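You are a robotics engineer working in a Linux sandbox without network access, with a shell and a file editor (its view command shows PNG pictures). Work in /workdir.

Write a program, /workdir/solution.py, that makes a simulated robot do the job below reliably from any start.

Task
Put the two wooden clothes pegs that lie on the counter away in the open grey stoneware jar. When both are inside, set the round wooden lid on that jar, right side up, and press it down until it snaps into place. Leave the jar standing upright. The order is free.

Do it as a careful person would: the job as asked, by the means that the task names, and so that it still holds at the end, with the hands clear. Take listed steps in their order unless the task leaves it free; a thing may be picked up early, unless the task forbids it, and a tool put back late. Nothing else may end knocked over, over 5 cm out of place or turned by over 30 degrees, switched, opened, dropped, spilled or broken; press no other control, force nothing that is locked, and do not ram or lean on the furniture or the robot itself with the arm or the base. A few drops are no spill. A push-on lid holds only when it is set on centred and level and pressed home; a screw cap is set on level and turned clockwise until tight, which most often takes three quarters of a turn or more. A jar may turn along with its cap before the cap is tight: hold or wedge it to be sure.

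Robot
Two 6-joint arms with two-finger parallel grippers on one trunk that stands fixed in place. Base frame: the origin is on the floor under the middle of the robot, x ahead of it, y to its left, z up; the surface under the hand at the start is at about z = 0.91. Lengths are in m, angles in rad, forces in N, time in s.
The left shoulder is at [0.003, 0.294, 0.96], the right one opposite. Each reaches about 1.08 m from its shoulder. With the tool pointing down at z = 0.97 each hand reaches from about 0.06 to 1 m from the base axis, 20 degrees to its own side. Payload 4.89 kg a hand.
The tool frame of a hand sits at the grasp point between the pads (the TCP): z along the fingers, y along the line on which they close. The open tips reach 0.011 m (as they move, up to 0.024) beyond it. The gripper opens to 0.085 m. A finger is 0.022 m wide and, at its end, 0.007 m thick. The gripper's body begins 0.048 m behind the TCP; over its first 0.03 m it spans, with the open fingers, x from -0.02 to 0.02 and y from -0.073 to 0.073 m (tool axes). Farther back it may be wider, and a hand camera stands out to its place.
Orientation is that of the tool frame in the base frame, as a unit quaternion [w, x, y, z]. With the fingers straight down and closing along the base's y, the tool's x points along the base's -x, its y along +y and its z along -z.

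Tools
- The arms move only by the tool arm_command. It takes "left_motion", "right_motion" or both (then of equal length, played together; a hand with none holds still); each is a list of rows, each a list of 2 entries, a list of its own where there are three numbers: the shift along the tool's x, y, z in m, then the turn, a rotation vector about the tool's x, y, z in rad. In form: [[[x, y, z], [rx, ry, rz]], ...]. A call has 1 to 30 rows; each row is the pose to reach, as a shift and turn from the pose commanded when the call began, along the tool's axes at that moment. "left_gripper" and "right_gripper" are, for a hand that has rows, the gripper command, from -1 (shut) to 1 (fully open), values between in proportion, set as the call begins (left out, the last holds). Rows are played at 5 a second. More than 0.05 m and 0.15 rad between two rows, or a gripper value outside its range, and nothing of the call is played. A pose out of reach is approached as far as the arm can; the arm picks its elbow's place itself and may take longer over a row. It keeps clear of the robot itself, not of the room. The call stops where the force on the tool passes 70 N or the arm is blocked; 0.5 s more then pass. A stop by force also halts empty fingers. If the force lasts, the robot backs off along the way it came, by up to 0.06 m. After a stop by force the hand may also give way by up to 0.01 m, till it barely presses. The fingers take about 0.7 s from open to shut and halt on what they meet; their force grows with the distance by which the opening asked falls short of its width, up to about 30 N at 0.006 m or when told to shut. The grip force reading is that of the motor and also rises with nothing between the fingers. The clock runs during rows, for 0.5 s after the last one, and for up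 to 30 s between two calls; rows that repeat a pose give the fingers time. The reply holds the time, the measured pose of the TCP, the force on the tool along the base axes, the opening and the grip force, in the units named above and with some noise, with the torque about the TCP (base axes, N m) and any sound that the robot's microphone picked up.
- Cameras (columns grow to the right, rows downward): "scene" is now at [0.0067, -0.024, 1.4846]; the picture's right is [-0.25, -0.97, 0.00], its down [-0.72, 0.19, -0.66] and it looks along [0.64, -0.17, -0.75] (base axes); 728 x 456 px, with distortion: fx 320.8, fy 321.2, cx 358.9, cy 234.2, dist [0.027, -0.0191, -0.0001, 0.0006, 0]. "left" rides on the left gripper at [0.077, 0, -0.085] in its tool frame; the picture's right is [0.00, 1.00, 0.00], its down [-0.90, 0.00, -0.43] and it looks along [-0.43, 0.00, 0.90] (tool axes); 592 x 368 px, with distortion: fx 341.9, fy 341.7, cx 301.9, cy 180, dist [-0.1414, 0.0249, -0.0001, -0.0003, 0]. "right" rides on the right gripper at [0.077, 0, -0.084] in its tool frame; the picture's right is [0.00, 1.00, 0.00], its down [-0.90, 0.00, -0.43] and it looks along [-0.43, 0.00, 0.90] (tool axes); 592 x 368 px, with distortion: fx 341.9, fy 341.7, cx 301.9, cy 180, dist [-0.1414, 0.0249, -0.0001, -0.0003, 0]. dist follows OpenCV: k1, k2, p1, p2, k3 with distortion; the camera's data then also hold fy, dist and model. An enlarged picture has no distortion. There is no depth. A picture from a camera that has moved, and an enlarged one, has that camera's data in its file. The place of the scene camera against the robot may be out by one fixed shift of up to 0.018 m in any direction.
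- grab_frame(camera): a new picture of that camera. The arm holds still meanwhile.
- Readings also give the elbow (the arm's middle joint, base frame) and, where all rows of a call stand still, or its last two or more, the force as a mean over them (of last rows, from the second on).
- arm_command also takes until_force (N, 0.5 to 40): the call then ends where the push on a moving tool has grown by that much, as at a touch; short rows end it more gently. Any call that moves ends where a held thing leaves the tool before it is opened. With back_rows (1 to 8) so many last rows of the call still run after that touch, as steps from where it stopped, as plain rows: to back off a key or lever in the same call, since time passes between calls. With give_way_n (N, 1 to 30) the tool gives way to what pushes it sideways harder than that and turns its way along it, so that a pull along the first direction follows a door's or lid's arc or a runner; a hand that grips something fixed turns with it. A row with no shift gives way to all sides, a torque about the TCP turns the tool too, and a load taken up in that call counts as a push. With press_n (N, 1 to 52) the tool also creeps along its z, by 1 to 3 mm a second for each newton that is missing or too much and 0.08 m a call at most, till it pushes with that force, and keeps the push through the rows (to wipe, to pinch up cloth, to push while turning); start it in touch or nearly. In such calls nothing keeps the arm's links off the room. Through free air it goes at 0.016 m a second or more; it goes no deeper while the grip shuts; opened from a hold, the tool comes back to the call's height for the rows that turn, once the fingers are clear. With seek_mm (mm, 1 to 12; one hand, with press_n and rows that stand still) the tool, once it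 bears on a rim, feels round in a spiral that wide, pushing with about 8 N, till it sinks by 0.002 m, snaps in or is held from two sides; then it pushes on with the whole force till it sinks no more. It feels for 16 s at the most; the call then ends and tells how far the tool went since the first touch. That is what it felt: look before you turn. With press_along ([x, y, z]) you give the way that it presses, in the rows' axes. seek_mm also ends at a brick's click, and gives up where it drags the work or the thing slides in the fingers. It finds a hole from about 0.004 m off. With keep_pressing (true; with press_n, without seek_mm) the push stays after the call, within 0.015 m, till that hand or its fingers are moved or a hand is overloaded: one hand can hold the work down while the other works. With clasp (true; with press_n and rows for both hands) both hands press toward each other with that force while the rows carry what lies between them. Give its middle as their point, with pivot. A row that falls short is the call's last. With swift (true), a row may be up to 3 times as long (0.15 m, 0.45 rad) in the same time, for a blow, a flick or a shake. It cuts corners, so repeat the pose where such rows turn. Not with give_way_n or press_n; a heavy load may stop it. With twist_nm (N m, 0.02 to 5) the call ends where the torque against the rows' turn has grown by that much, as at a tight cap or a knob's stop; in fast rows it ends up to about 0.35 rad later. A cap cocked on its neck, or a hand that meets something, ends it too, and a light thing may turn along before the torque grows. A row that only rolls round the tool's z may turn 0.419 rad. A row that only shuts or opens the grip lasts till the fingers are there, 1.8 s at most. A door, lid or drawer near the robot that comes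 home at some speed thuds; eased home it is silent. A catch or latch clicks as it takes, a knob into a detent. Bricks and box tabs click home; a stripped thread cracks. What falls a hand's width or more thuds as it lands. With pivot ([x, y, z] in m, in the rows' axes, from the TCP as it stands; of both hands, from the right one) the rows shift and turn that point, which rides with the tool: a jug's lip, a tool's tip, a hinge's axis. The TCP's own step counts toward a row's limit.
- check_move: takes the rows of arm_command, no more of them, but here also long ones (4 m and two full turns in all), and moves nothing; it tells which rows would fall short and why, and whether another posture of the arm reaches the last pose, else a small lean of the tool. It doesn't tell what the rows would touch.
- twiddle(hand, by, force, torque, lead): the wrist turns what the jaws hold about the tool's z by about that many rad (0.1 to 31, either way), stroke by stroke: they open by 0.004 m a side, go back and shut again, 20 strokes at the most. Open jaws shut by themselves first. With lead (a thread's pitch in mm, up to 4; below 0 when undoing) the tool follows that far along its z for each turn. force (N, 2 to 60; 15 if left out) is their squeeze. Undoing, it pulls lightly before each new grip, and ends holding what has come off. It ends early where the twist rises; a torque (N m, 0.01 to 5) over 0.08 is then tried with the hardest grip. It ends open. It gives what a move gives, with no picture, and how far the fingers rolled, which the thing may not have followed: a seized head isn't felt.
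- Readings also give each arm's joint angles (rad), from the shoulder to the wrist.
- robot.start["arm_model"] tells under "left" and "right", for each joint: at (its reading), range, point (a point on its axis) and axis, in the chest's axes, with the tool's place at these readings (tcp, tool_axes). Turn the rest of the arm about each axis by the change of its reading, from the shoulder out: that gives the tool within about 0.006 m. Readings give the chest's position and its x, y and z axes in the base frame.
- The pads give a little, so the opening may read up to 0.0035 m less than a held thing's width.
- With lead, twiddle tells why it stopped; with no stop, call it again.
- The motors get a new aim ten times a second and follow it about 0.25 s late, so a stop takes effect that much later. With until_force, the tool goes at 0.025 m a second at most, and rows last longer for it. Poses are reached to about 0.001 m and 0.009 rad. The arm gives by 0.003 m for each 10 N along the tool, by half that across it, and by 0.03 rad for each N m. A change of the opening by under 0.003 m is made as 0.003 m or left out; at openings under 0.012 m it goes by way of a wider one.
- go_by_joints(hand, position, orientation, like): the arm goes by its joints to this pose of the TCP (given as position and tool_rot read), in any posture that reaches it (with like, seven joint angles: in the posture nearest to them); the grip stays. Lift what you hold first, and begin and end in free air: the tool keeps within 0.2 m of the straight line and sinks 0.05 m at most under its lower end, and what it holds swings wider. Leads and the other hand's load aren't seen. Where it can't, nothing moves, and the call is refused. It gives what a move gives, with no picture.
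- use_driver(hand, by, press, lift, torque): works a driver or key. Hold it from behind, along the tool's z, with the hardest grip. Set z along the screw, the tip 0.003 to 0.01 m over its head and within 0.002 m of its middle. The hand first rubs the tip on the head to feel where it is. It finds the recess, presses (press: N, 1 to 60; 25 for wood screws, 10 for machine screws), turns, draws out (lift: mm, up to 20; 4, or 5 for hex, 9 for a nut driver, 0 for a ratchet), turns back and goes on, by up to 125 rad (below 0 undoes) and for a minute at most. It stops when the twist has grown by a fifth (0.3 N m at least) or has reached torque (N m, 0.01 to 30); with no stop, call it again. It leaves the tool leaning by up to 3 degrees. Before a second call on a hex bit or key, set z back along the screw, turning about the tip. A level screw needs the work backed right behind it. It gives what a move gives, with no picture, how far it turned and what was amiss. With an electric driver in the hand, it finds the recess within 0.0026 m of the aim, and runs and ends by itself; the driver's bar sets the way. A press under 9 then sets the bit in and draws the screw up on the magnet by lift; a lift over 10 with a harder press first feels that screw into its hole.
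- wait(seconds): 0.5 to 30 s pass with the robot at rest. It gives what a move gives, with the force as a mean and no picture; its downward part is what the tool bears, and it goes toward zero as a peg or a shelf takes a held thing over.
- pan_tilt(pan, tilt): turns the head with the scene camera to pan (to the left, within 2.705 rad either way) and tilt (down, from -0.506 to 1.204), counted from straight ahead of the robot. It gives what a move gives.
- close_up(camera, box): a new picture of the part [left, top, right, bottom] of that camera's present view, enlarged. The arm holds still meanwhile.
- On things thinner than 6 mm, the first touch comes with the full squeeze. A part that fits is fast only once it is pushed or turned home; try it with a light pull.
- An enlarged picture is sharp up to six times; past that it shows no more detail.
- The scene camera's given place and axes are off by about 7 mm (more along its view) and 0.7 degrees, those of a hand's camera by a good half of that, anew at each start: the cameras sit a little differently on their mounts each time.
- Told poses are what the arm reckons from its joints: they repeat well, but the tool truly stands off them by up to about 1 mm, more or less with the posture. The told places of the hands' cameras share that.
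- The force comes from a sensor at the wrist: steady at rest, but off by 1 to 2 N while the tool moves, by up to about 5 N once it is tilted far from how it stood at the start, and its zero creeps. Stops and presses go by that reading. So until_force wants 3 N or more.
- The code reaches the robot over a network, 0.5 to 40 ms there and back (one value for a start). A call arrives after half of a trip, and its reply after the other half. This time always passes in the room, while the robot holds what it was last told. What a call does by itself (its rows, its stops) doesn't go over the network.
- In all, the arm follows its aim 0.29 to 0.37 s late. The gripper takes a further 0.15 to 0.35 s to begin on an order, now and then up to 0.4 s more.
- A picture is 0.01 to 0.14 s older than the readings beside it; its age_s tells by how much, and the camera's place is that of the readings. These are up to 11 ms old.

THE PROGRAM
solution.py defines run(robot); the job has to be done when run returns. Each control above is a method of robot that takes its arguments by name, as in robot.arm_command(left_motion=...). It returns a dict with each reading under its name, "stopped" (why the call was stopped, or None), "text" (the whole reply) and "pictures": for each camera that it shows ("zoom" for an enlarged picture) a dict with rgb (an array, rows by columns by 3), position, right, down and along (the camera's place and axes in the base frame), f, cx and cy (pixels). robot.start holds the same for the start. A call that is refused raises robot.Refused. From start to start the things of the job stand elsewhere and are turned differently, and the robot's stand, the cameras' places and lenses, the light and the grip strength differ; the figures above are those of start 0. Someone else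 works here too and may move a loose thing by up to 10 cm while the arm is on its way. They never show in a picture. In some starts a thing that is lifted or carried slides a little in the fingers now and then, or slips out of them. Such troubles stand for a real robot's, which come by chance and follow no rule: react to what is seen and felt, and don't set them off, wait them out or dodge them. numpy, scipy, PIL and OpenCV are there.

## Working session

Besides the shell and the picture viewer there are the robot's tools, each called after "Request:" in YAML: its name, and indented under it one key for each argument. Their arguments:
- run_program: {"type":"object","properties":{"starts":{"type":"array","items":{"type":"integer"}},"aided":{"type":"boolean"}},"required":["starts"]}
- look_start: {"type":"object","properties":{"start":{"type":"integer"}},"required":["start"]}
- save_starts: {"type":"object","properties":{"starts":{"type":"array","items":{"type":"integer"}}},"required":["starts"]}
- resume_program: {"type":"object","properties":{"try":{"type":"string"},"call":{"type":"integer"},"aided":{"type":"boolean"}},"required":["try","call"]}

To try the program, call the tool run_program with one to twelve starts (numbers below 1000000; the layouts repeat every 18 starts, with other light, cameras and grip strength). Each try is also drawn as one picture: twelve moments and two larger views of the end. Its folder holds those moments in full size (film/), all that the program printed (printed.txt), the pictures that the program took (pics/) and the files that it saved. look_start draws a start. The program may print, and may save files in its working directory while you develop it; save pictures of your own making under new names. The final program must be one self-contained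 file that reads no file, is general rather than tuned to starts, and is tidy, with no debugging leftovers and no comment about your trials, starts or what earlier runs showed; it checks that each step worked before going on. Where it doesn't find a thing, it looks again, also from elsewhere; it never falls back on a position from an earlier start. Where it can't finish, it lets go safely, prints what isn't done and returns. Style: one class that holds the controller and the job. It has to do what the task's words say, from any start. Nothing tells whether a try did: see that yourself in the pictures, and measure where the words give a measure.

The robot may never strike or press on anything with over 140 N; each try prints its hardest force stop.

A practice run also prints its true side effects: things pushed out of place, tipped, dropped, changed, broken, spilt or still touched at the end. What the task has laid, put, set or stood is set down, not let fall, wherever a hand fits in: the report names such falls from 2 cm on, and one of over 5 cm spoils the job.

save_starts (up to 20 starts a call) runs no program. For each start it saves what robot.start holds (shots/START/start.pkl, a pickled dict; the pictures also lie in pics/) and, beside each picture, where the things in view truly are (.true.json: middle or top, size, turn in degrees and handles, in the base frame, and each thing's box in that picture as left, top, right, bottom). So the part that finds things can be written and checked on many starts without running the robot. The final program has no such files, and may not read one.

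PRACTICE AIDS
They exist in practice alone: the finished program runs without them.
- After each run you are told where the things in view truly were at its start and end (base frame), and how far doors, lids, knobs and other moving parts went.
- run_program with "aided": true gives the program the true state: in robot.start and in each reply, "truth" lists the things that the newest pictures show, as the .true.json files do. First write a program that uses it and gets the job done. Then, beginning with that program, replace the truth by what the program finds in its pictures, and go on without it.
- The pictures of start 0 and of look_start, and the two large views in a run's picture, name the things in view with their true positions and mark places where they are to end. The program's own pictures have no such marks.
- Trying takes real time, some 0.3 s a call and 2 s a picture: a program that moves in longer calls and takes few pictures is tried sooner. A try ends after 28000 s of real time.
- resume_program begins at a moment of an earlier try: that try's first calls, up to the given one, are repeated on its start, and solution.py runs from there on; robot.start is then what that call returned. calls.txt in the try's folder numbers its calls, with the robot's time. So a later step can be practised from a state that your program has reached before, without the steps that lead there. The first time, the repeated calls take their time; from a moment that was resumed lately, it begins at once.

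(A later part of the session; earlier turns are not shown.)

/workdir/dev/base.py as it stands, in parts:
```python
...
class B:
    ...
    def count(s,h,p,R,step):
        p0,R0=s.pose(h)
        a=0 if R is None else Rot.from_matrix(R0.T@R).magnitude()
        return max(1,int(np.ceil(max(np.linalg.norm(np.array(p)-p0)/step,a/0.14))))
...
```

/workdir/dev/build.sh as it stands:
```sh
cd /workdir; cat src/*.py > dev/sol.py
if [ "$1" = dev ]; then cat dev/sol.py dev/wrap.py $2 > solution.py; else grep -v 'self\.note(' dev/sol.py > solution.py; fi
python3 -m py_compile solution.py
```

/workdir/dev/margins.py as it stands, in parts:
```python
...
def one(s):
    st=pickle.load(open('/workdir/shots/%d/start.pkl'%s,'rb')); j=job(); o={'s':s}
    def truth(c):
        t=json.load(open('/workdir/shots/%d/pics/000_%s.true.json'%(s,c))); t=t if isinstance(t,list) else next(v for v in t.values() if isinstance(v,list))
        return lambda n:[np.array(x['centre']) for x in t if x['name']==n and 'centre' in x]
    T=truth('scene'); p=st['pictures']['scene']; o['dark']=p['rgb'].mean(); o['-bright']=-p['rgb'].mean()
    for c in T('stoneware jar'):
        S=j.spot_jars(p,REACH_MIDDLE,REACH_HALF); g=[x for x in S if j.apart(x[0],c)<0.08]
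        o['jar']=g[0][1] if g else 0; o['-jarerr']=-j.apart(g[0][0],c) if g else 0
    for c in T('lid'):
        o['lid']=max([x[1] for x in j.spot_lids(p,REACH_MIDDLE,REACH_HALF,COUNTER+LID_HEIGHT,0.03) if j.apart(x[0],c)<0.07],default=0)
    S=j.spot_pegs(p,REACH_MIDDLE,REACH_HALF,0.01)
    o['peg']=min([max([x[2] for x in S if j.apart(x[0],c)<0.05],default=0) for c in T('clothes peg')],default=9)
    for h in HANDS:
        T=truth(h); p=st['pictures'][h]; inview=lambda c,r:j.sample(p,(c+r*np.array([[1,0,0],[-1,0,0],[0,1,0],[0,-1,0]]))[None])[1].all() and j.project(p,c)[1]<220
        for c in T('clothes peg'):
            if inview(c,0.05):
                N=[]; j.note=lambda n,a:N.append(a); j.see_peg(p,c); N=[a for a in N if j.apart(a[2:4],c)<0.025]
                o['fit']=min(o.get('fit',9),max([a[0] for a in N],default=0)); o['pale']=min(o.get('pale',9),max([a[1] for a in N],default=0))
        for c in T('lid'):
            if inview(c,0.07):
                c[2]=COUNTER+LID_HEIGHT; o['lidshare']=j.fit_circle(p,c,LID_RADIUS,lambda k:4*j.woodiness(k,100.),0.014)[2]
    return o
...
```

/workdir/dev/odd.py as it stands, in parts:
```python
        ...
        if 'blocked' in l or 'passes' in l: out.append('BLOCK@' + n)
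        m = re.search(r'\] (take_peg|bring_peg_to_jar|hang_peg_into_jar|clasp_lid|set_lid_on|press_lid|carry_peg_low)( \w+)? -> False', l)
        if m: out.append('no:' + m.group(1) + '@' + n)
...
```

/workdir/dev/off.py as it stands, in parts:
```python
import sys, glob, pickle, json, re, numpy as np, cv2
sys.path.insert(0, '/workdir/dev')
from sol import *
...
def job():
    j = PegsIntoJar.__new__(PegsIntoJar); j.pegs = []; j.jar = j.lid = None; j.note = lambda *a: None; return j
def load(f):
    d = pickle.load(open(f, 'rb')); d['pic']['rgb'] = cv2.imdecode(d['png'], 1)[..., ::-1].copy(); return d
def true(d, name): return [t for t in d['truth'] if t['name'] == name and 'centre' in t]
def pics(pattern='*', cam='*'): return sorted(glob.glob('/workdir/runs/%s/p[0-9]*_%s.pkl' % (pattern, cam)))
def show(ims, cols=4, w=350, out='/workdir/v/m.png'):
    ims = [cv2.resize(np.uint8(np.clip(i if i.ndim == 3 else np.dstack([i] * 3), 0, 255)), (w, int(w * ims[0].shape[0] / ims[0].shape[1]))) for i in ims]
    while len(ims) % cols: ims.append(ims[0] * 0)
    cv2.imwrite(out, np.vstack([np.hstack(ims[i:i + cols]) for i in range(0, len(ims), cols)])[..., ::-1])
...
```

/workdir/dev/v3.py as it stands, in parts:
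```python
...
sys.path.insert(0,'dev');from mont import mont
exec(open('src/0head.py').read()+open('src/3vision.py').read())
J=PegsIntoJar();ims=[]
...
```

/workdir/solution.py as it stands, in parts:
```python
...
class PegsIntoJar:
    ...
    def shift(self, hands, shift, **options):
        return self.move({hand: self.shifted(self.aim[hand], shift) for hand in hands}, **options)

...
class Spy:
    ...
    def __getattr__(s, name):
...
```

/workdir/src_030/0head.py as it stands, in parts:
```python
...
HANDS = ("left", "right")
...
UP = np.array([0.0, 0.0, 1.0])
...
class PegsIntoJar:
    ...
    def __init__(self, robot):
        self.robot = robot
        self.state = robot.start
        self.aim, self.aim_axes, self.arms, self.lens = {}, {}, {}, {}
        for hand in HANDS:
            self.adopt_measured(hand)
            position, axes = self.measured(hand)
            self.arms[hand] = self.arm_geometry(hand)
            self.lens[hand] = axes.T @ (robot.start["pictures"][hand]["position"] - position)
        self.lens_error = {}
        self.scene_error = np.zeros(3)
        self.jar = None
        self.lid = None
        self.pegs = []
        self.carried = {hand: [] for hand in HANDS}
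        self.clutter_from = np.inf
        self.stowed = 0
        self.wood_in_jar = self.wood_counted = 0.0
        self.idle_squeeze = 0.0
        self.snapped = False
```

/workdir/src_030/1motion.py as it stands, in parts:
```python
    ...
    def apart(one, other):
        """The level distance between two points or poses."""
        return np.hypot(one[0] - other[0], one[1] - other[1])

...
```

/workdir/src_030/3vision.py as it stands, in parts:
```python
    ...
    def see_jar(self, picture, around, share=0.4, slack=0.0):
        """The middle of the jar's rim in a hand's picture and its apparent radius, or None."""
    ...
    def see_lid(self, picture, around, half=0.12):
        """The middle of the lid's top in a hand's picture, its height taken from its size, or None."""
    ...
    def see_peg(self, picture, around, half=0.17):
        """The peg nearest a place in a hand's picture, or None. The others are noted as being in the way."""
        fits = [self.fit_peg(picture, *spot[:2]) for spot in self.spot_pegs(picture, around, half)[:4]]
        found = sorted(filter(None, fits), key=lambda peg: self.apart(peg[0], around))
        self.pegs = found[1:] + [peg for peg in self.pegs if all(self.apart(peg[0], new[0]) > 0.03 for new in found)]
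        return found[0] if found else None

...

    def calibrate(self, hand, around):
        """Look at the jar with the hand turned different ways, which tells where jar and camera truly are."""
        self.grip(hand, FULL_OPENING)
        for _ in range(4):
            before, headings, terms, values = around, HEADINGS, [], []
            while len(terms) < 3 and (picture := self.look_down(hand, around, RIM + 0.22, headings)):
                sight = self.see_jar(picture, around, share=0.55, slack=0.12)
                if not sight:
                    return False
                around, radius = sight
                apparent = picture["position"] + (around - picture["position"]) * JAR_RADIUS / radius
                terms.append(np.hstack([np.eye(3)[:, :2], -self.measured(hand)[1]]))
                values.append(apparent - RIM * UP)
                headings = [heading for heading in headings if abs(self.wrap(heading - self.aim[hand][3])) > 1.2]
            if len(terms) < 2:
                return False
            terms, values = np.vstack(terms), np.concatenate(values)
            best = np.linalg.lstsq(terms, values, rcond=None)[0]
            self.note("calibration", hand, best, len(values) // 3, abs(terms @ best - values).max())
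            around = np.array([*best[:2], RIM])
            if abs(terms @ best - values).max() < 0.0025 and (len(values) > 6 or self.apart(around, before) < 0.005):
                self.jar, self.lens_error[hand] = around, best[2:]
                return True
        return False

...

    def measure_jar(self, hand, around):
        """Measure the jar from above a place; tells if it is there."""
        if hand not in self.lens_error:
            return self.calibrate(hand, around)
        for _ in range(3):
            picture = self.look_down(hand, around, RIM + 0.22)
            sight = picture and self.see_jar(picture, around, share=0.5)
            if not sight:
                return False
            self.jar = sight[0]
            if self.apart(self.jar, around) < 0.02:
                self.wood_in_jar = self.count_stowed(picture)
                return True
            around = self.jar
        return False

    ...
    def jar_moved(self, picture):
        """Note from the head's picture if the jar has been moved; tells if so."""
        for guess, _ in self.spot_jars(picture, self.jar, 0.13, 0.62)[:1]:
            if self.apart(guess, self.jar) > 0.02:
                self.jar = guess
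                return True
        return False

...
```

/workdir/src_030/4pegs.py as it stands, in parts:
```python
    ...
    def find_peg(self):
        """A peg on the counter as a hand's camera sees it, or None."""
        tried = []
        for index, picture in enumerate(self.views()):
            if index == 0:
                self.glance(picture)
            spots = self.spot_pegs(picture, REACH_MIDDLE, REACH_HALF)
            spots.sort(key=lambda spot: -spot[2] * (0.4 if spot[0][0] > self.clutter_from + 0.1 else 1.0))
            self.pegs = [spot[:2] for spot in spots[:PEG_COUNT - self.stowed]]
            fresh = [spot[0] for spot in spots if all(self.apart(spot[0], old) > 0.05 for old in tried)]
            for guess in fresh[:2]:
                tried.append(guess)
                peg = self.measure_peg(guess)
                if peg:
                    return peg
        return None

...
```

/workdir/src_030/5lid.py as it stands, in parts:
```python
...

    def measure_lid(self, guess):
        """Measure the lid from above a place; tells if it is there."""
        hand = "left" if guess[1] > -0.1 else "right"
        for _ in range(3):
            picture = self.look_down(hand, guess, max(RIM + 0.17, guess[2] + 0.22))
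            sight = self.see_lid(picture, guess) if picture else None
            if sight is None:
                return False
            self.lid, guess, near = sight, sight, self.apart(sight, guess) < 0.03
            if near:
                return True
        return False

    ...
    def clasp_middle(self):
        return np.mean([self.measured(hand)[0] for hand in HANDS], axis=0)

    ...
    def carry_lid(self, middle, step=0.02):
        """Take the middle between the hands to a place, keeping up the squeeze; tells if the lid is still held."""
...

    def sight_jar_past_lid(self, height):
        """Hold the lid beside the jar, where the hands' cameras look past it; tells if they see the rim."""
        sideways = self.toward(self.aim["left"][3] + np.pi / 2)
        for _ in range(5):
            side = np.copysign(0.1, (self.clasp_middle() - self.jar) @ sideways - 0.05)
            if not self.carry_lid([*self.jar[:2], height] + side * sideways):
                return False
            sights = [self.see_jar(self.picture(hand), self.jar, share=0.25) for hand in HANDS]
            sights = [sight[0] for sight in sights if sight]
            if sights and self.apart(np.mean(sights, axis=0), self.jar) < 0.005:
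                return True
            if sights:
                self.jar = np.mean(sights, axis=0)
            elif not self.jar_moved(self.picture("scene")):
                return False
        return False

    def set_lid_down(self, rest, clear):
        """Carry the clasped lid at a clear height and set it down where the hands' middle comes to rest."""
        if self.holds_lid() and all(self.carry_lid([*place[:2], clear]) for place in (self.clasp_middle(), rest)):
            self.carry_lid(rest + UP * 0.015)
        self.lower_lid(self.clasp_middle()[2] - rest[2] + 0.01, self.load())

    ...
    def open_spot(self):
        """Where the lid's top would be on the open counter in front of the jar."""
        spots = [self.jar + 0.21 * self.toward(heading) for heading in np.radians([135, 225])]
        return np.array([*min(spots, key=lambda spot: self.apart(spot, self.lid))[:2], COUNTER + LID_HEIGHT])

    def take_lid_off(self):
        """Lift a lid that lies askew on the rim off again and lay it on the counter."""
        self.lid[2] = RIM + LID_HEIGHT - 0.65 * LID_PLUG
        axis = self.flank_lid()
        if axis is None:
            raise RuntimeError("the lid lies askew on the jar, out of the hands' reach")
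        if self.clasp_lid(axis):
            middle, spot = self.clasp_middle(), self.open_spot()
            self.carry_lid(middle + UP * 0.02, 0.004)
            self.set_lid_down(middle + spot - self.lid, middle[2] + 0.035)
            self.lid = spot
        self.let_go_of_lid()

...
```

```bash
cd /workdir; python3 dev/odd.py 036
cat > dev/gates.py <<'E'
"""How near the hand-camera gates came to rejecting true things in logged runs."""
import sys; sys.path.insert(0,'/workdir/dev')
from off import *
from multiprocessing import Pool
from collections import defaultdict
cv2.setNumThreads(1)
def one(f):
    d=load(f); p=d['pic']; j=job(); by=d['by']; tag=f[14:-4]; o=[]
    if 'views' in by: return o
    F=[]; fc=j.fit_circle; j.fit_circle=lambda *a:(F.append(fc(*a)),F[-1])[1]
    if 'measure_lid' in by or 'clasp_lid' in by:
        for t in true(d,'lid'):
            c=np.array(t['centre'])+UP*0.0137; j.see_lid(p,c); o.append(('lid '+('clasp' if 'clasp_lid' in by else 'on' if c[2]>1 else 'off'),F[0][2] if F else 0,tag))
    elif 'measure_jar' in by or 'hang_peg_into_jar' in by or 'sight_jar_past_lid' in by:
        for t in true(d,'stoneware jar'):
            j.see_jar(p,t['centre'],0.25,0.12 if 'calibrate' in by else 0); o.append(('jar '+[b for b in by if b in('measure_jar','hang_peg_into_jar','sight_jar_past_lid')][-1],F[-1][2] if F else 0,tag))
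    elif 'take_peg' in by or 'measure_peg' in by:
        T=[t for t in true(d,'clothes peg') if j.apart(t['centre'],d['jar'])>0.06]
        if T:
            c=min(T,key=lambda t:j.apart(t['centre'],d['aim'] if 'take_peg' in by else p['position']))['centre']
            N=[]; j.note=lambda n,a:N.append(a); j.see_peg(p,c,0.09); N=[a for a in N if j.apart(a[2:4],c)<0.02]
            o.append(('peg '+('take' if 'take_peg' in by else 'measure'),max([a[0] for a in N],default=0),tag)); o.append(('pale',max([a[1] for a in N],default=9),tag))
    return o
D=defaultdict(list)
with Pool() as P:
    for o in P.map(one,[f for r in sys.argv[1:] for c in HANDS for f in pics(r+'*',c)]):
        for k,v,t in o: D[k].append((v,t))
for k,V in sorted(D.items()):
    V.sort(); print(k,len(V),'med %.2f'%V[len(V)//2][0],' '.join('%.2f:%s'%(v,t.replace('start','')) for v,t in V[:4]))
E
python3 dev/gates.py 028 029 030 036
```

```text
502 wT0.93 wT1.73 sank 2.7 touch 1.8 pressed 0.4
511 wT1.01 SLIP@85 no:carry_peg_low@85 no:bring_peg_to_jar@85 wT1.66 sank 3.3 touch 2.1 pressed 0.5
515 wT1.02 no:take_peg@81 wT2.04 sank 1.8 touch 2.9 pressed 1.5
517 wT0.83 no:take_peg@79 wT1.55 sank 1.0 touch 2.2 pressed 0.7
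527 no:take_peg@45 wT1.01 lay_peg_handy@107 wT1.97 sank 2.2 touch 2.0 pressed 1.0
530 wT1.00 no:take_peg@82 wT1.67 sank 0.6 touch 2.1 pressed 1.1
558 lay_peg_handy@52 wT0.97 wT1.32 sank 4.0 touch 2.6 pressed 1.0
572 wT0.89 no:take_peg@91 lay_peg_handy@92 lay_peg_handy@122 wT1.89 sank 3.0 touch 2.4 pressed 0.9
577 no:take_peg@48 lay_peg_handy@49 wT1.00 lay_peg_handy@109 wT2.15 sank 3.5 touch 2.1 pressed 0.6
578 wT1.05 SLIP@92 no:carry_peg_low@92 lay_peg_handy@93 no:take_peg@110 wT2.06 sank 3.7 touch 1.4 pressed 1.0
581 wT0.97 lay_peg_handy@87 wT2.05 sank 2.8 touch 2.0 pressed 0.7
583 wT1.16 wT1.84 sank 2.9 touch 1.5 pressed 0.8 SLIP@185
jar hang_peg_into_jar 93 med 0.84 0.69:029_2014/p045_right 0.70:029_2023/p116_left 0.71:028_2005/p046_right 0.71:028_2006/p122_left
jar measure_jar 425 med 0.89 0.00:029_2018/p010_right 0.00:029_2018/p022_right 0.00:029_2018/p052_right 0.00:029_2018/p060_right
jar sight_jar_past_lid 94 med 0.49 0.32:036_515/p163_right 0.32:036_558/p171_right 0.32:029_2017/p158_right 0.33:036_578/p192_right
lid clasp 94 med 0.98 0.83:036_581/p153_left 0.87:028_2006/p151_left 0.87:029_2016/p197_left 0.87:029_2023/p146_left
lid off 47 med 0.99 0.95:028_2012/p236_left 0.96:030_2018/p171_left 0.96:036_558/p143_left 0.97:028_2013/p176_left
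lid on 47 med 1.00 0.96:029_2017/p190_left 0.97:030_2018/p230_left 0.98:028_2006/p202_left 0.99:029_2020/p168_left
pale 500 med 3.12 1.18:028_2013/p037_right 1.59:036_577/p101_right 1.70:036_502/p080_right 1.71:028_2011/p201_right
peg measure 172 med 0.92 0.00:028_2004/p138_left 0.00:028_2004/p142_left 0.00:028_2004/p151_left 0.00:028_2004/p155_left
peg take 328 med 0.93 0.00:036_530/p082_right 0.69:028_2013/p037_right 0.70:028_2008/p036_right 0.71:029_2016/p037_right
```

```bash
cd /workdir && cat dev/tC.py; cat runs/02[45]_start1009/printed.txt | head; python3 - <<'E'
import sys; sys.path.insert(0,'/workdir/dev')
from off import *
ims=[]
for n in '036_start530/p082_right 028_start2013/p037_right 028_start2008/p036_right 029_start2016/p037_right'.split():
    d=load('/workdir/runs/%s.pkl'%n); ims.append(d['pic']['rgb']); print(n,d['aim'],[t['centre'] for t in true(d,'clothes peg')])
show(ims,2,450)
E
```

```text
def TEST(job):
    """After the press: what was heard, and does the jar come along with a light pull on the lid?"""
    s = job.robot.start
    print("heard:", s.get("heard"), s["right_position"], s["right_wrist_force"], job.robot.tr())
    ref = PegsIntoJar(type("R", (), {"start": pickle.load(open("/workdir/shots/1/start.pkl", "rb"))}))
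    for k, v in ref.__dict__.items(): job.__dict__.setdefault(k, v)
    job.jar = np.array([0.6315, 0.067, RIM]); job.lid = job.jar + UP * (LID_HEIGHT - LID_PLUG + 0.001)
    job.rise(["right"]); job.grip("right", FULL_OPENING); job.park(*HANDS)
    job.picture("scene"); print("parked", job.robot.tr())
    job.snapped = False
    print("clasp", job.clasp_lid(job.flank_lid()), job.load())
    job.picture("scene"); print(job.robot.tr())
    job.shift(HANDS, UP * 0.012, step=0.002, dwell=3); job.picture("scene")
    print("pulled", job.load(), job.robot.tr(), "further snap:", job.snapped)
    job.shift(HANDS, -UP * 0.012, step=0.002, dwell=3); job.let_go_of_lid()
Done: both pegs are in the jar and its lid has snapped into place.
heard: None [0.6321, 0.0652, 1.0751] [-3.6, -1.6, 21.0] peg [0.628, 0.045, 0.919] y-24 t180 | peg [0.64, 0.062, 0.919] y-27 t0 | jar [0.632, 0.067, 0.971] y-104 t0 | lid [0.631, 0.067, 1.037] y-89 t0
parked peg [0.628, 0.045, 0.919] y-24 t180 | peg [0.64, 0.062, 0.919] y-27 t0 | jar [0.632, 0.067, 0.971] y-104 t0 | lid [0.631, 0.067, 1.037] y-89 t0
clasp True -1.4
peg [0.628, 0.045, 0.919] y-24 t180 | peg [0.64, 0.062, 0.919] y-27 t0 | jar [0.632, 0.067, 0.971] y-104 t0 | lid [0.632, 0.067, 1.037] y-89 t0
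pulled -9.399999999999999 peg [0.628, 0.046, 0.929] y-24 t180 | peg [0.64, 0.063, 0.929] y-27 t0 | jar [0.632, 0.068, 0.981] y-104 t0 | lid [0.632, 0.068, 1.047] y-89 t0 further snap: False
036_start530/p082_right [ 0.3348 -0.0375  0.9754  6.3448  0.8727] [[0.549, -0.036, 0.919], [0.339, 0.029, 0.915]]
028_start2013/p037_right [ 0.321  -0.0909  0.9754  1.5651  0.8727] [[0.368, -0.085, 0.915], [0.468, -0.431, 0.915]]
028_start2008/p036_right [ 0.3079 -0.2649  0.9755  3.5039  0.    ] [[0.341, -0.185, 0.915], [0.33, -0.359, 0.915]]
029_start2016/p037_right [0.4672 0.0226 0.9755 1.9279 0.    ] [[0.503, 0.099, 0.915], [0.424, -0.381, 0.915]]
```

View /workdir/v/m.png

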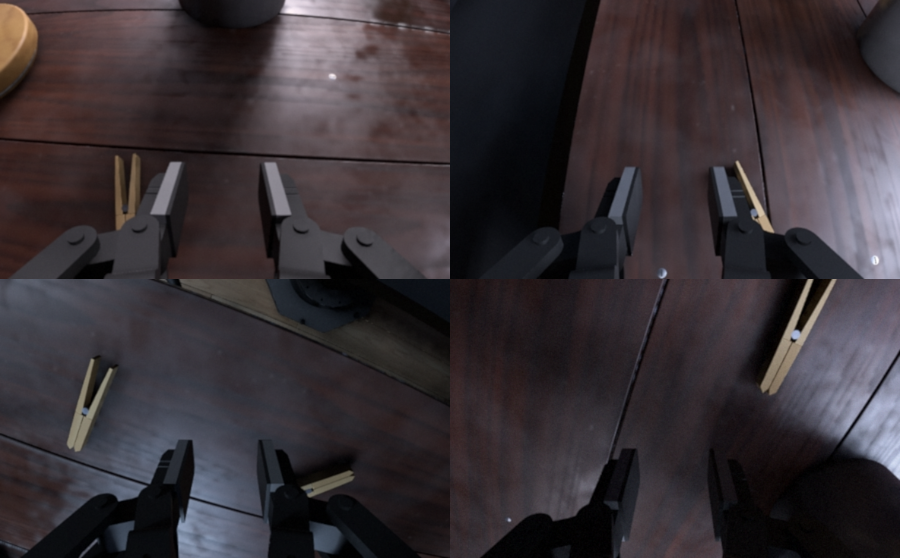

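```bash
cd /workdir && python3 - <<'E'
def sub(f, a, b):
    s=open(f).read(); assert s.count(a)==1,(f,a,s.count(a)); open(f,'w').write(s.replace(a,b))
f='src/5lid.py'
sub(f,'''off again and lay it on the counter."""''','''off again and lay it on the counter, unless the jar hangs on it."""''')
sub(f,'''            middle, spot = self.clasp_middle(), self.open_spot()
            self.carry_lid(middle + UP * 0.02, 0.004)
            self.set_lid_down(middle + spot - self.lid, middle[2] + 0.035)
            self.lid = spot
''','''            middle, spot, free = self.clasp_middle(), self.open_spot(), self.load()
            self.shift(HANDS, UP * 0.015, step=0.003, dwell=3)
            self.snapped = free - self.load() > 4.5
            if self.snapped:
                self.shift(HANDS, -UP * 0.015, step=0.002, dwell=3)
            else:
                self.set_lid_down(middle + spot - self.lid, middle[2] + 0.035)
                self.lid = spot
''')
E
cat dev/tB.py
cat > dev/tE.py <<'E'

def TEST(job):
    """First the lid is left askew, and the microphone is deaf throughout."""
    def deaf(**k):
        r = dict(Spy.__getattr__(job.robot, "arm_command")(**k)); r["heard"] = None; return r
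    job.robot.arm_command = deaf
    TEST_B(job)
E
sed 's/def TEST(/def TEST_B(/' dev/tB.py >> dev/tE.py; sh dev/build.sh dev dev/tE.py
```

```text
def TEST(job):
    """Leave the lid askew on the rim the first time, and see if the jar gets closed all the same."""
    job.find_jar("right"); job.clutter_from = job.jar[0]
    rng = np.random.default_rng(int(abs(job.robot.start["left_position"][0]) * 1e4))
    def askew():
        del job.ease_plug_in
        off = rng.uniform(0.002, 0.008) * job.toward(rng.uniform(0, 2 * np.pi))
        job.note("OFF", off)
        job.shift(HANDS, off - UP * 0.011, step=0.003, dwell=2)
        job.lower_lid(0.01, job.load())
        return True
    job.ease_plug_in = askew
    job.stowed = 2
    job.close_jar(); job.park(*HANDS); print("ok")
```

Request:
run_program:
  starts: [3,4,5]
  aided: true

```text
start 3: the program ran to its end; ended at 251 s after 269 calls; force stops 0; side effects: none; picture: runs/037_start3/film.png
truly, at the start (base frame, m): clothes peg middle [0.298, -0.362, 0.915], turned -47.0 degrees; clothes peg middle [0.289, -0.225, 0.915], turned 56.0 degrees; stoneware jar middle [0.558, -0.006, 0.971], turned 100.0 degrees; lid middle [0.46, 0.15, 0.924], turned -90.0 degrees; clothes peg leg middle [0.307, -0.36, 0.915], turned to -0.0 degrees (shut 0.0, open 16.0); radish seed dish middle [0.68, -0.34, 0.933], turned -90.0 degrees; rag middle [0.668, 0.232, 0.915], its own corners [[0.525, 0.309, 0.911], [0.624, 0.095, 0.911], [0.775, 0.139, 0.924], [0.586, 0.281, 0.914]], 61% lying open; clothes peg leg middle [0.285, -0.217, 0.915], turned to -0.0 degrees (shut 0.0, open 16.0); radish seed pouch middle [0.77, 0.114, 0.973]; kitchen scale middle [0.65, -0.51, 0.919], turned -86.0 degrees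; kitchen scale tare button middle [0.568, -0.571, 0.929], slid to -0.0 (shut 0.0, open 0.002); mesh lid middle [0.7, -0.1, 0.919], turned -90.0 degrees
truly, at the end (base frame, m): clothes peg middle [0.298, -0.362, 0.915], turned -47.0 degrees; stoneware jar top [0.558, -0.006, 0.914], turned 100.0 degrees; clothes peg middle [0.289, -0.225, 0.915], turned 56.0 degrees; stoneware jar middle [0.558, -0.006, 0.971], turned 100.0 degrees; radish seed pouch middle [0.77, 0.114, 0.973]; lid middle [0.46, 0.15, 0.924], turned -90.0 degrees; mesh lid middle [0.7, -0.1, 0.919], turned -90.0 degrees; teaspoon middle [0.77, 0.0, 0.917], turned 38.0 degrees; rag middle [0.668, 0.232, 0.915], its own corners [[0.525, 0.309, 0.911], [0.624, 0.095, 0.911], [0.775, 0.139, 0.924], [0.586, 0.281, 0.914]], 61% lying open; mason jar middle [0.9, 0.144, 0.996], turned -88.0 degrees; pea seed pouch middle [0.92, 0.016, 0.973]; clothes peg leg middle [0.307, -0.36, 0.915], turned to -0.0 degrees (shut 0.0, open 16.0); clothes peg leg middle [0.285, -0.217, 0.915], turned to -0.0 degrees (shut 0.0, open 16.0); measuring cup middle [0.83, -0.235, 0.936], turned 10.0 degrees; radish seed dish middle [0.68, -0.34, 0.933], turned -90.0 degrees
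truly, parts that move: clothes peg leg turns from 0 (shut) to 16 (open) degrees: -0 at the start, -0 to -0 on the way, -0 at the end; clothes peg leg turns from 0 (shut) to 16 (open) degrees: -0 at the start, -0 to -0 on the way, -0 at the end; kitchen scale tare button slides from 0 (shut) to 2 (open) mm: -0 at the start, -0 to -0 on the way, -0 at the end; clothes peg leg turns from 0 (shut) to 16 (open) degrees: -0 at the start, -0 to -0 on the way, -0 at the end
Traceback (most recent call last):
  File "solution.py", line 1220, in run
    (TEST if 'TEST' in globals() else Dev.run)(job)
    ~~~~~~~~~~~~~~~~~~~~~~~~~~~~~~~~~~~~~~~~~~^^^^^
  File "solution.py", line 1232, in TEST
    TEST_B(job)
    ~~~~~~^^^^^
  File "solution.py", line 1247, in TEST_B
    job.close_jar(); job.park(*HANDS); print("ok")
    ~~~~~~~~~~~~~^^
  File "solution.py", line 1150, in close_jar
    raise RuntimeError("the lid didn't snap into place")
RuntimeError: the lid didn't snap into place

start 4: the program ran to its end; ended at 767 s after 607 calls; force stops 0; side effects: none; picture: runs/037_start4/film.png
truly, at the start (base frame, m): clothes peg middle [0.456, -0.43, 0.915], turned -102.0 degrees; clothes peg middle [0.308, -0.231, 0.915], turned -74.0 degrees; stoneware jar middle [0.621, -0.069, 0.971], turned 151.0 degrees; lid middle [0.51, 0.15, 0.924], turned -90.0 degrees; clothes peg leg middle [0.317, -0.233, 0.915], turned to -0.0 degrees (shut 0.0, open 16.0)
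truly, at the end (base frame, m): clothes peg middle [0.456, -0.43, 0.915], turned -102.0 degrees; stoneware jar top [0.63, -0.092, 0.914], turned 144.0 degrees; clothes peg middle [0.308, -0.231, 0.915], turned -74.0 degrees; stoneware jar middle [0.63, -0.092, 0.971], turned 144.0 degrees; mesh lid middle [0.75, -0.1, 0.919], turned -90.0 degrees; radish seed pouch middle [0.82, 0.114, 0.973]; teaspoon middle [0.82, 0.0, 0.917], turned 38.0 degrees; lid middle [0.482, -0.241, 0.924], turned -87.0 degrees; measuring cup middle [0.88, -0.235, 0.936], turned 10.0 degrees; rag middle [0.718, 0.232, 0.915], its own corners [[0.575, 0.309, 0.911], [0.674, 0.095, 0.911], [0.825, 0.139, 0.924], [0.636, 0.281, 0.914]], 61% lying open; clothes peg leg middle [0.463, -0.436, 0.915], turned to -0.0 degrees (shut 0.0, open 16.0); radish seed dish middle [0.73, -0.34, 0.933], turned -90.0 degrees; pea seed pouch middle [0.97, 0.016, 0.973]; clothes peg leg middle [0.317, -0.233, 0.915], turned to -0.0 degrees (shut 0.0, open 16.0); mason jar middle [0.95, 0.144, 0.996], turned -88.0 degrees
truly, parts that move: clothes peg leg turns from 0 (shut) to 16 (open) degrees: -0 at the start, -0 to -0 on the way, -0 at the end; clothes peg leg turns from 0 (shut) to 16 (open) degrees: -0 at the start, -0 to -0 on the way, -0 at the end; clothes peg leg turns from 0 (shut) to 16 (open) degrees: -0 at the start, -0 to -0 on the way, -0 at the end; seed cupboard drawer slides from 0 (shut) to 475 (open) mm: 0 at the start, 0 to 0 on the way, 0 at the end; right crockery cupboard door turns from 0 (shut) to 108 (open) degrees: 0 at the start, 0 to 0 on the way, 0 at the end; kitchen scale tare button slides from 0 (shut) to 2 (open) mm: -0 at the start, -0 to -0 on the way, -0 at the end
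Traceback (most recent call last):
  File "solution.py", line 1220, in run
    (TEST if 'TEST' in globals() else Dev.run)(job)
    ~~~~~~~~~~~~~~~~~~~~~~~~~~~~~~~~~~~~~~~~~~^^^^^
  File "solution.py", line 1232, in TEST
    TEST_B(job)
    ~~~~~~^^^^^
  File "solution.py", line 1247, in TEST_B
    job.close_jar(); job.park(*HANDS); print("ok")
    ~~~~~~~~~~~~~^^
  File "solution.py", line 1150, in close_jar
    raise RuntimeError("the lid didn't snap into place")
RuntimeError: the lid didn't snap into place

start 5: the program ran to its end; ended at 259 s after 268 calls; force stops 0; side effects: none; picture: runs/037_start5/film.png
truly, at the start (base frame, m): clothes peg middle [0.482, -0.072, 0.915], turned 76.0 degrees; clothes peg middle [0.355, -0.074, 0.915], turned 117.0 degrees; stoneware jar middle [0.588, 0.049, 0.971], turned 90.0 degrees; clothes peg leg middle [0.347, -0.074, 0.915], turned to -0.0 degrees (shut 0.0, open 16.0); lid middle [0.46, 0.2, 0.924], turned -90.0 degrees; clothes peg leg middle [0.475, -0.066, 0.915], turned to -0.0 degrees (shut 0.0, open 16.0); rag middle [0.668, 0.282, 0.915], its own corners [[0.525, 0.359, 0.911], [0.624, 0.145, 0.911], [0.775, 0.189, 0.924], [0.586, 0.331, 0.914]], 61% lying open; radish seed pouch middle [0.77, 0.164, 0.973]
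truly, at the end (base frame, m): clothes peg middle [0.482, -0.072, 0.915], turned 76.0 degrees; stoneware jar top [0.588, 0.049, 0.914], turned 90.0 degrees; clothes peg middle [0.355, -0.074, 0.915], turned 117.0 degrees; stoneware jar middle [0.588, 0.049, 0.971], turned 90.0 degrees; radish seed pouch middle [0.77, 0.164, 0.973]; lid middle [0.46, 0.2, 0.924], turned -90.0 degrees; mesh lid middle [0.7, -0.05, 0.919], turned -90.0 degrees; teaspoon middle [0.77, 0.05, 0.917], turned 38.0 degrees; clothes peg leg middle [0.475, -0.066, 0.915], turned to -0.0 degrees (shut 0.0, open 16.0); rag middle [0.668, 0.282, 0.915], its own corners [[0.525, 0.359, 0.911], [0.624, 0.145, 0.911], [0.775, 0.189, 0.924], [0.586, 0.331, 0.914]], 61% lying open; mason jar middle [0.9, 0.194, 0.996], turned -88.0 degrees; clothes peg leg middle [0.347, -0.074, 0.915], turned to -0.0 degrees (shut 0.0, open 16.0); pea seed pouch middle [0.92, 0.066, 0.973]; measuring cup middle [0.83, -0.185, 0.936], turned 10.0 degrees; kitchen scale tare button middle [0.568, -0.521, 0.929], slid to -0.0 (shut 0.0, open 0.002); radish seed dish middle [0.68, -0.29, 0.933], turned -90.0 degrees
truly, parts that move: clothes peg leg turns from 0 (shut) to 16 (open) degrees: -0 at the start, -0 to -0 on the way, -0 at the end; clothes peg leg turns from 0 (shut) to 16 (open) degrees: -0 at the start, -0 to -0 on the way, -0 at the end; kitchen scale tare button slides from 0 (shut) to 2 (open) mm: -0 at the start, -0 to -0 on the way, -0 at the end; windmill rotor turns from -1e+06 (shut) to 1e+06 (open) degrees: -0 at the start, -0 to -0 on the way, -0 at the end
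Traceback (most recent call last):
  File "solution.py", line 1220, in run
    (TEST if 'TEST' in globals() else Dev.run)(job)
    ~~~~~~~~~~~~~~~~~~~~~~~~~~~~~~~~~~~~~~~~~~^^^^^
  File "solution.py", line 1232, in TEST
    TEST_B(job)
    ~~~~~~^^^^^
  File "solution.py", line 1247, in TEST_B
    job.close_jar(); job.park(*HANDS); print("ok")
    ~~~~~~~~~~~~~^^
  File "solution.py", line 1150, in close_jar
    raise RuntimeError("the lid didn't snap into place")
RuntimeError: the lid didn't snap into place
```

```bash
cd /workdir; for s in 3 5; do echo == $s; sed -E 's/jar \[[^]]*\] lid (None|\[[^]]*\]) TRUE.*//' runs/037_start$s/log.txt | grep -v see_jar | sed -n 1,16p | cut -c1-150; done; echo == 4; sed -E 's/ jar \[[^]]*\] lid (None|\[[^]]*\]) TRUE//; s/peg [^|]*\|//g' runs/037_start4/log.txt | grep -E 'clasp_lid|set_lid_on|press_lid|take_lid|jar_moved -> True|touch|pressed' | cut -c1-150
```

```text
== 3
[19 20s]   # calibration right [ 0.5583 -0.0058  0.0018 -0.0007 -0.0027] 3 0.0001
[19 20s] find_jar right -> None 
[34 40s]   # calibration left [ 0.5589 -0.0051  0.003   0.     -0.011 ] 3 0.0002
[34 40s] find_jar left -> None 
[41 46s] see_lid -> [0.4593 0.1507 0.9395]
[41 46s] find_lid -> None 
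[48 60s] flank_lid -> -0.4363
[49 60s] jar_moved -> True
[49 60s] clasp_lid -> False 
[62 73s] count_stowed -> 0.0000
[66 76s] see_lid -> [0.4602 0.1505 0.9391]
[66 76s] find_lid -> None 
[71 81s] flank_lid -> -0.4363
[72 81s] jar_moved -> True
[72 81s] clasp_lid -> False 
[85 92s] count_stowed -> 0.0000
== 5
[19 23s]   # calibration right [ 0.5887  0.0478  0.0022  0.001  -0.0028] 3 0.0005
[19 23s] find_jar right -> None 
[34 42s]   # calibration left [ 0.5882  0.0496 -0.0001  0.0049  0.0003] 3 0.0007
[34 42s] find_jar left -> None 
[41 48s] see_lid -> [0.459  0.2003 0.9383]
[41 48s] find_lid -> None 
[47 57s] flank_lid -> -0.1745
[48 57s] jar_moved -> True
[48 57s] clasp_lid -> False 
[61 70s] count_stowed -> 0.0000
[65 73s] see_lid -> [0.4591 0.2003 0.9385]
[65 73s] find_lid -> None 
[70 78s] flank_lid -> -0.1745
[71 78s] jar_moved -> True
[71 78s] clasp_lid -> False 
[84 91s] count_stowed -> 0.0000
== 4
[57 79s] clasp_lid -> True   jar [0.621, -0.069, 0.971] y151 t0 | lid [0.511, 0.15, 0.924] y-90 t0
[76 102s] set_lid_on -> True   jar [0.621, -0.069, 0.971] y152 t0 | lid [0.62, -0.075, 1.046] y-90 t0
[91 119s]   # touch 0.0112
[91 119s]   # pressed 0.0112 False
[93 122s] press_lid -> False   jar [0.621, -0.069, 0.971] y152 t0 | lid [0.62, -0.073, 1.044] y-89 t8
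[111 144s] clasp_lid -> True   jar [0.621, -0.069, 0.971] y152 t0 | lid [0.62, -0.075, 1.045] y-91 t9
[132 172s] take_lid_off -> None   jar [0.621, -0.069, 0.971] y152 t0 | lid [0.471, 0.071, 0.924] y-92 t0
[160 205s] clasp_lid -> True   jar [0.621, -0.069, 0.971] y152 t0 | lid [0.472, 0.072, 0.924] y-92 t0
[191 243s] set_lid_on -> True   jar [0.623, -0.075, 0.971] y149 t0 | lid [0.623, -0.076, 1.038] y-92 t1
[206 262s]   # touch 0.0012
[209 268s]   # pressed 0.0007 False
[212 272s] press_lid -> False   jar [0.623, -0.075, 0.971] y150 t0 | lid [0.623, -0.075, 1.036] y-90 t0
[229 293s] clasp_lid -> True   jar [0.623, -0.075, 0.971] y149 t0 | lid [0.623, -0.075, 1.036] y-90 t0
[249 320s] take_lid_off -> None   jar [0.623, -0.075, 0.971] y149 t0 | lid [0.474, 0.073, 0.924] y-91 t0
[277 352s] clasp_lid -> True   jar [0.623, -0.075, 0.971] y149 t0 | lid [0.476, 0.074, 0.924] y-92 t1
[307 390s] set_lid_on -> True   jar [0.625, -0.08, 0.972] y147 t1 | lid [0.625, -0.081, 1.038] y-92 t1
[322 408s]   # touch 0.0014
[325 416s]   # pressed 0.0003 False
[328 420s] press_lid -> False   jar [0.626, -0.079, 0.971] y147 t0 | lid [0.626, -0.079, 1.036] y-91 t0
[345 441s] clasp_lid -> True   jar [0.626, -0.079, 0.971] y146 t0 | lid [0.626, -0.079, 1.036] y-91 t0
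[365 468s] take_lid_off -> None   jar [0.626, -0.079, 0.971] y146 t0 | lid [0.477, 0.067, 0.924] y-91 t0
[393 499s] clasp_lid -> True   jar [0.626, -0.079, 0.971] y146 t0 | lid [0.478, 0.067, 0.924] y-91 t0
[425 539s] set_lid_on -> True   jar [0.629, -0.085, 0.971] y141 t0 | lid [0.628, -0.086, 1.037] y-91 t0
[440 557s]   # touch 0.0012
[443 563s]   # pressed 0.0007 False
[446 567s] press_lid -> False   jar [0.629, -0.085, 0.971] y141 t0 | lid [0.629, -0.085, 1.036] y-89 t0
[463 588s] clasp_lid -> True   jar [0.629, -0.086, 0.971] y142 t0 | lid [0.629, -0.086, 1.036] y-88 t0
[484 616s] take_lid_off -> None   jar [0.629, -0.086, 0.971] y142 t0 | lid [0.48, 0.062, 0.924] y-88 t0
[512 647s] clasp_lid -> True   jar [0.629, -0.086, 0.971] y142 t0 | lid [0.481, 0.062, 0.924] y-87 t0
[543 686s] set_lid_on -> True   jar [0.63, -0.092, 0.971] y144 t0 | lid [0.63, -0.093, 1.038] y-87 t0
[558 704s]   # touch 0.0021
[561 710s]   # pressed 0.0007 False
[564 714s] press_lid -> False   jar [0.63, -0.092, 0.971] y144 t0 | lid [0.63, -0.092, 1.036] y-88 t0
[581 736s] clasp_lid -> True   jar [0.631, -0.092, 0.971] y144 t0 | lid [0.631, -0.093, 1.036] y-88 t0
[601 762s] take_lid_off -> None   jar [0.63, -0.092, 0.971] y144 t0 | lid [0.482, -0.241, 0.924] y-87 t0
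```

```bash
cd /workdir && grep -E '!.*(snap|pop|click|thud)' runs/037_start4/log.txt | cut -c1-130; python3 /tmp/t3.py 037_start4 228 231 | cut -c1-150
python3 - <<'E'
def sub(f, a, b):
    s=open(f).read(); assert s.count(a)==1,(f,a,s.count(a)); open(f,'w').write(s.replace(a,b))
f='src/3vision.py'
sub(f,'''            if self.apart(guess, self.jar) > 0.02:
                self.jar = guess
''','''            if min(self.apart(guess, self.jar), self.apart(guess, self.jar_by_head)) > 0.02:
                self.jar = self.jar_by_head = guess
''')
sub('src/0head.py','''        self.jar = None
''','''        self.jar_by_head = np.zeros(3)
        self.jar = None
''')
E
cat > dev/tE.py <<'E'

def TEST(job):
    """First the lid is left askew, and the first snap goes unheard; the head isn't aligned."""
    def deaf(**k):
        r = dict(Spy.__getattr__(job.robot, "arm_command")(**k))
        if r.get("heard") == "snap": r["heard"] = None; del job.robot.arm_command
        return r
    job.robot.arm_command = deaf
    TEST_B(job)
E
sed 's/def TEST(/def TEST_B(/' dev/tB.py >> dev/tE.py; sh dev/build.sh dev dev/tE.py
```

```text
[206 262s]    ! stopped in row 4 (right hand): the force on the tool changed by as much as  snap 0.0852 0.0299
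[230 295s]    !  pop 0.0860 0.0860
[322 408s]    ! stopped in row 4 (right hand): the force on the tool changed by as much as  snap 0.0852 0.0299
[346 443s]    !  pop 0.0860 0.0860
[440 557s]    ! stopped in row 4 (right hand): the force on the tool changed by as much as  snap 0.0852 0.0299
[464 591s]    !  pop 0.0860 0.0860
[559 706s]    !  snap 0.0852 0.0299
[582 738s]    !  pop 0.0860 0.0860
228 [ 0.6226 -0.0752  1.0466] [-1.6  3.4 -2.6] [([0.623, -0.075, 0.971], 0), ([0.623, -0.075, 1.036], 0)]
229 [ 0.6231 -0.0751  1.0465] [-2.4  3.1 -2.6] [([0.623, -0.075, 0.971], 0), ([0.623, -0.075, 1.036], 0)]
230 [ 0.6234 -0.075   1.0614] [ 1.   1.3 -3.3] [([0.623, -0.075, 0.971], 0), ([0.624, -0.075, 1.051], 0)]
231 [ 0.6231 -0.0755  1.0817] [ 0.7  1.3 -2.7] [([0.623, -0.075, 0.971], 0), ([0.623, -0.075, 1.071], 0)]
```

Request:
run_program:
  starts: [3,4,5]
  aided: true

```text
start 3: the program ran to its end; ended at 352 s after 278 calls; force stops 0; side effects: none; picture: runs/038_start3/film.png
truly, at the start (base frame, m): clothes peg middle [0.298, -0.362, 0.915], turned -47.0 degrees; clothes peg middle [0.289, -0.225, 0.915], turned 56.0 degrees; stoneware jar middle [0.558, -0.006, 0.971], turned 100.0 degrees; lid middle [0.46, 0.15, 0.924], turned -90.0 degrees; clothes peg leg middle [0.307, -0.36, 0.915], turned to -0.0 degrees (shut 0.0, open 16.0); radish seed dish middle [0.68, -0.34, 0.933], turned -90.0 degrees; rag middle [0.668, 0.232, 0.915], its own corners [[0.525, 0.309, 0.911], [0.624, 0.095, 0.911], [0.775, 0.139, 0.924], [0.586, 0.281, 0.914]], 61% lying open; clothes peg leg middle [0.285, -0.217, 0.915], turned to -0.0 degrees (shut 0.0, open 16.0); radish seed pouch middle [0.77, 0.114, 0.973]; kitchen scale middle [0.65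, -0.51, 0.919], turned -86.0 degrees; kitchen scale tare button middle [0.568, -0.571, 0.929], slid to -0.0 (shut 0.0, open 0.002); mesh lid middle [0.7, -0.1, 0.919], turned -90.0 degrees
truly, at the end (base frame, m): clothes peg middle [0.298, -0.362, 0.915], turned -47.0 degrees; clothes peg middle [0.289, -0.225, 0.915], turned 56.0 degrees; stoneware jar middle [0.56, -0.01, 0.971], turned 98.0 degrees; clothes peg leg middle [0.307, -0.36, 0.915], turned to -0.0 degrees (shut 0.0, open 16.0); clothes peg leg middle [0.285, -0.217, 0.915], turned to -0.0 degrees (shut 0.0, open 16.0); lid middle [0.56, -0.01, 1.036], turned -82.0 degrees; radish seed dish middle [0.68, -0.34, 0.933], turned -90.0 degrees; kitchen scale tare button middle [0.568, -0.571, 0.929], slid to -0.0 (shut 0.0, open 0.002)
truly, parts that move: clothes peg leg turns from 0 (shut) to 16 (open) degrees: -0 at the start, -0 to -0 on the way, -0 at the end; clothes peg leg turns from 0 (shut) to 16 (open) degrees: -0 at the start, -0 to -0 on the way, -0 at the end; kitchen scale tare button slides from 0 (shut) to 2 (open) mm: -0 at the start, -0 to -0 on the way, -0 at the end; clothes peg leg turns from 0 (shut) to 16 (open) degrees: -0 at the start, -0 to -0 on the way, -0 at the end; seed cupboard drawer slides from 0 (shut) to 475 (open) mm: 0 at the start, 0 to 0 on the way, 0 at the end; right crockery cupboard door turns from 0 (shut) to 108 (open) degrees: 0 at the start, 0 to 0 on the way, 0 at the end
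ok

start 4: the program ran to its end; ended at 415 s after 327 calls; force stops 0; side effects: none; picture: runs/038_start4/film.png
truly, at the start (base frame, m): clothes peg middle [0.456, -0.43, 0.915], turned -102.0 degrees; clothes peg middle [0.308, -0.231, 0.915], turned -74.0 degrees; stoneware jar middle [0.621, -0.069, 0.971], turned 151.0 degrees; lid middle [0.51, 0.15, 0.924], turned -90.0 degrees; clothes peg leg middle [0.317, -0.233, 0.915], turned to -0.0 degrees (shut 0.0, open 16.0)
truly, at the end (base frame, m): clothes peg middle [0.456, -0.43, 0.915], turned -102.0 degrees; clothes peg middle [0.308, -0.231, 0.915], turned -74.0 degrees; stoneware jar middle [0.625, -0.078, 0.971], turned 145.0 degrees; clothes peg leg middle [0.463, -0.436, 0.915], turned to -0.0 degrees (shut 0.0, open 16.0); clothes peg leg middle [0.317, -0.233, 0.915], turned to -0.0 degrees (shut 0.0, open 16.0); lid middle [0.625, -0.078, 1.036], turned -86.0 degrees
truly, parts that move: clothes peg leg turns from 0 (shut) to 16 (open) degrees: -0 at the start, -0 to -0 on the way, -0 at the end; clothes peg leg turns from 0 (shut) to 16 (open) degrees: -0 at the start, -0 to -0 on the way, -0 at the end; clothes peg leg turns from 0 (shut) to 16 (open) degrees: -0 at the start, -0 to -0 on the way, -0 at the end; seed cupboard drawer slides from 0 (shut) to 475 (open) mm: 0 at the start, 0 to 0 on the way, 0 at the end; right crockery cupboard door turns from 0 (shut) to 108 (open) degrees: 0 at the start, 0 to 0 on the way, 0 at the end
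ok

start 5: the program ran to its end; ended at 347 s after 276 calls; force stops 0; side effects: none; picture: runs/038_start5/film.png
truly, at the start (base frame, m): clothes peg middle [0.482, -0.072, 0.915], turned 76.0 degrees; clothes peg middle [0.355, -0.074, 0.915], turned 117.0 degrees; stoneware jar middle [0.588, 0.049, 0.971], turned 90.0 degrees; clothes peg leg middle [0.347, -0.074, 0.915], turned to -0.0 degrees (shut 0.0, open 16.0); lid middle [0.46, 0.2, 0.924], turned -90.0 degrees; clothes peg leg middle [0.475, -0.066, 0.915], turned to -0.0 degrees (shut 0.0, open 16.0); rag middle [0.668, 0.282, 0.915], its own corners [[0.525, 0.359, 0.911], [0.624, 0.145, 0.911], [0.775, 0.189, 0.924], [0.586, 0.331, 0.914]], 61% lying open; radish seed pouch middle [0.77, 0.164, 0.973]
truly, at the end (base frame, m): clothes peg middle [0.482, -0.072, 0.915], turned 76.0 degrees; clothes peg middle [0.355, -0.074, 0.915], turned 117.0 degrees; stoneware jar middle [0.589, 0.044, 0.971], turned 87.0 degrees; lid middle [0.589, 0.044, 1.036], turned -90.0 degrees; kitchen scale tare button middle [0.568, -0.521, 0.929], slid to -0.0 (shut 0.0, open 0.002); radish seed dish middle [0.68, -0.29, 0.933], turned -90.0 degrees; kitchen scale middle [0.65, -0.46, 0.919], turned -86.0 degrees; rag middle [0.668, 0.282, 0.915], its own corners [[0.525, 0.359, 0.911], [0.624, 0.145, 0.911], [0.775, 0.189, 0.924], [0.586, 0.331, 0.914]], 61% lying open; clothes peg leg middle [0.347, -0.074, 0.915], turned to -0.0 degrees (shut 0.0, open 16.0); clothes peg leg middle [0.475, -0.066, 0.915], turned to -0.0 degrees (shut 0.0, open 16.0)
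truly, parts that move: clothes peg leg turns from 0 (shut) to 16 (open) degrees: -0 at the start, -0 to -0 on the way, -0 at the end; clothes peg leg turns from 0 (shut) to 16 (open) degrees: -0 at the start, -0 to -0 on the way, -0 at the end; kitchen scale tare button slides from 0 (shut) to 2 (open) mm: -0 at the start, -0 to -0 on the way, -0 at the end; seed cupboard drawer slides from 0 (shut) to 475 (open) mm: 0 at the start, 0 to 0 on the way, 0 at the end
ok
```

```bash
cd /workdir && for s in 3 4 5; do grep -E '!.*(snap|pop|thud)' runs/038_start$s/log.txt | grep -oE 'snap|pop|thud' | tr '\n' ' '; echo; done; sh dev/build.sh && cp solution.py dev/clean_039.py && cp -r src src_039; wc -l solution.py; awk 'length>120' solution.py; grep -nE 'note\(|pickle|open\(|truth|TEST|start [0-9]' solution.py; python3 -m pyflakes solution.py 2>&1 | head -5; python3 - <<'E'
import ast,re
s=open('/workdir/solution.py').read(); t=ast.parse(s)
names=[f.name for c in t.body if isinstance(c,ast.ClassDef) for f in c.body if isinstance(f,ast.FunctionDef)]
print('unused:',[n for n in names if not re.search(r'\.%s\b'%n,s)], [n for n in re.findall(r'^([A-Z_]+) =',s,re.M) if len(re.findall(r'\b%s\b'%n,s))<2])
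E
```

```text
snap 
snap pop snap 
snap 
1162 solution.py
python3.13: No module named pyflakes
unused: ['__init__'] []
```

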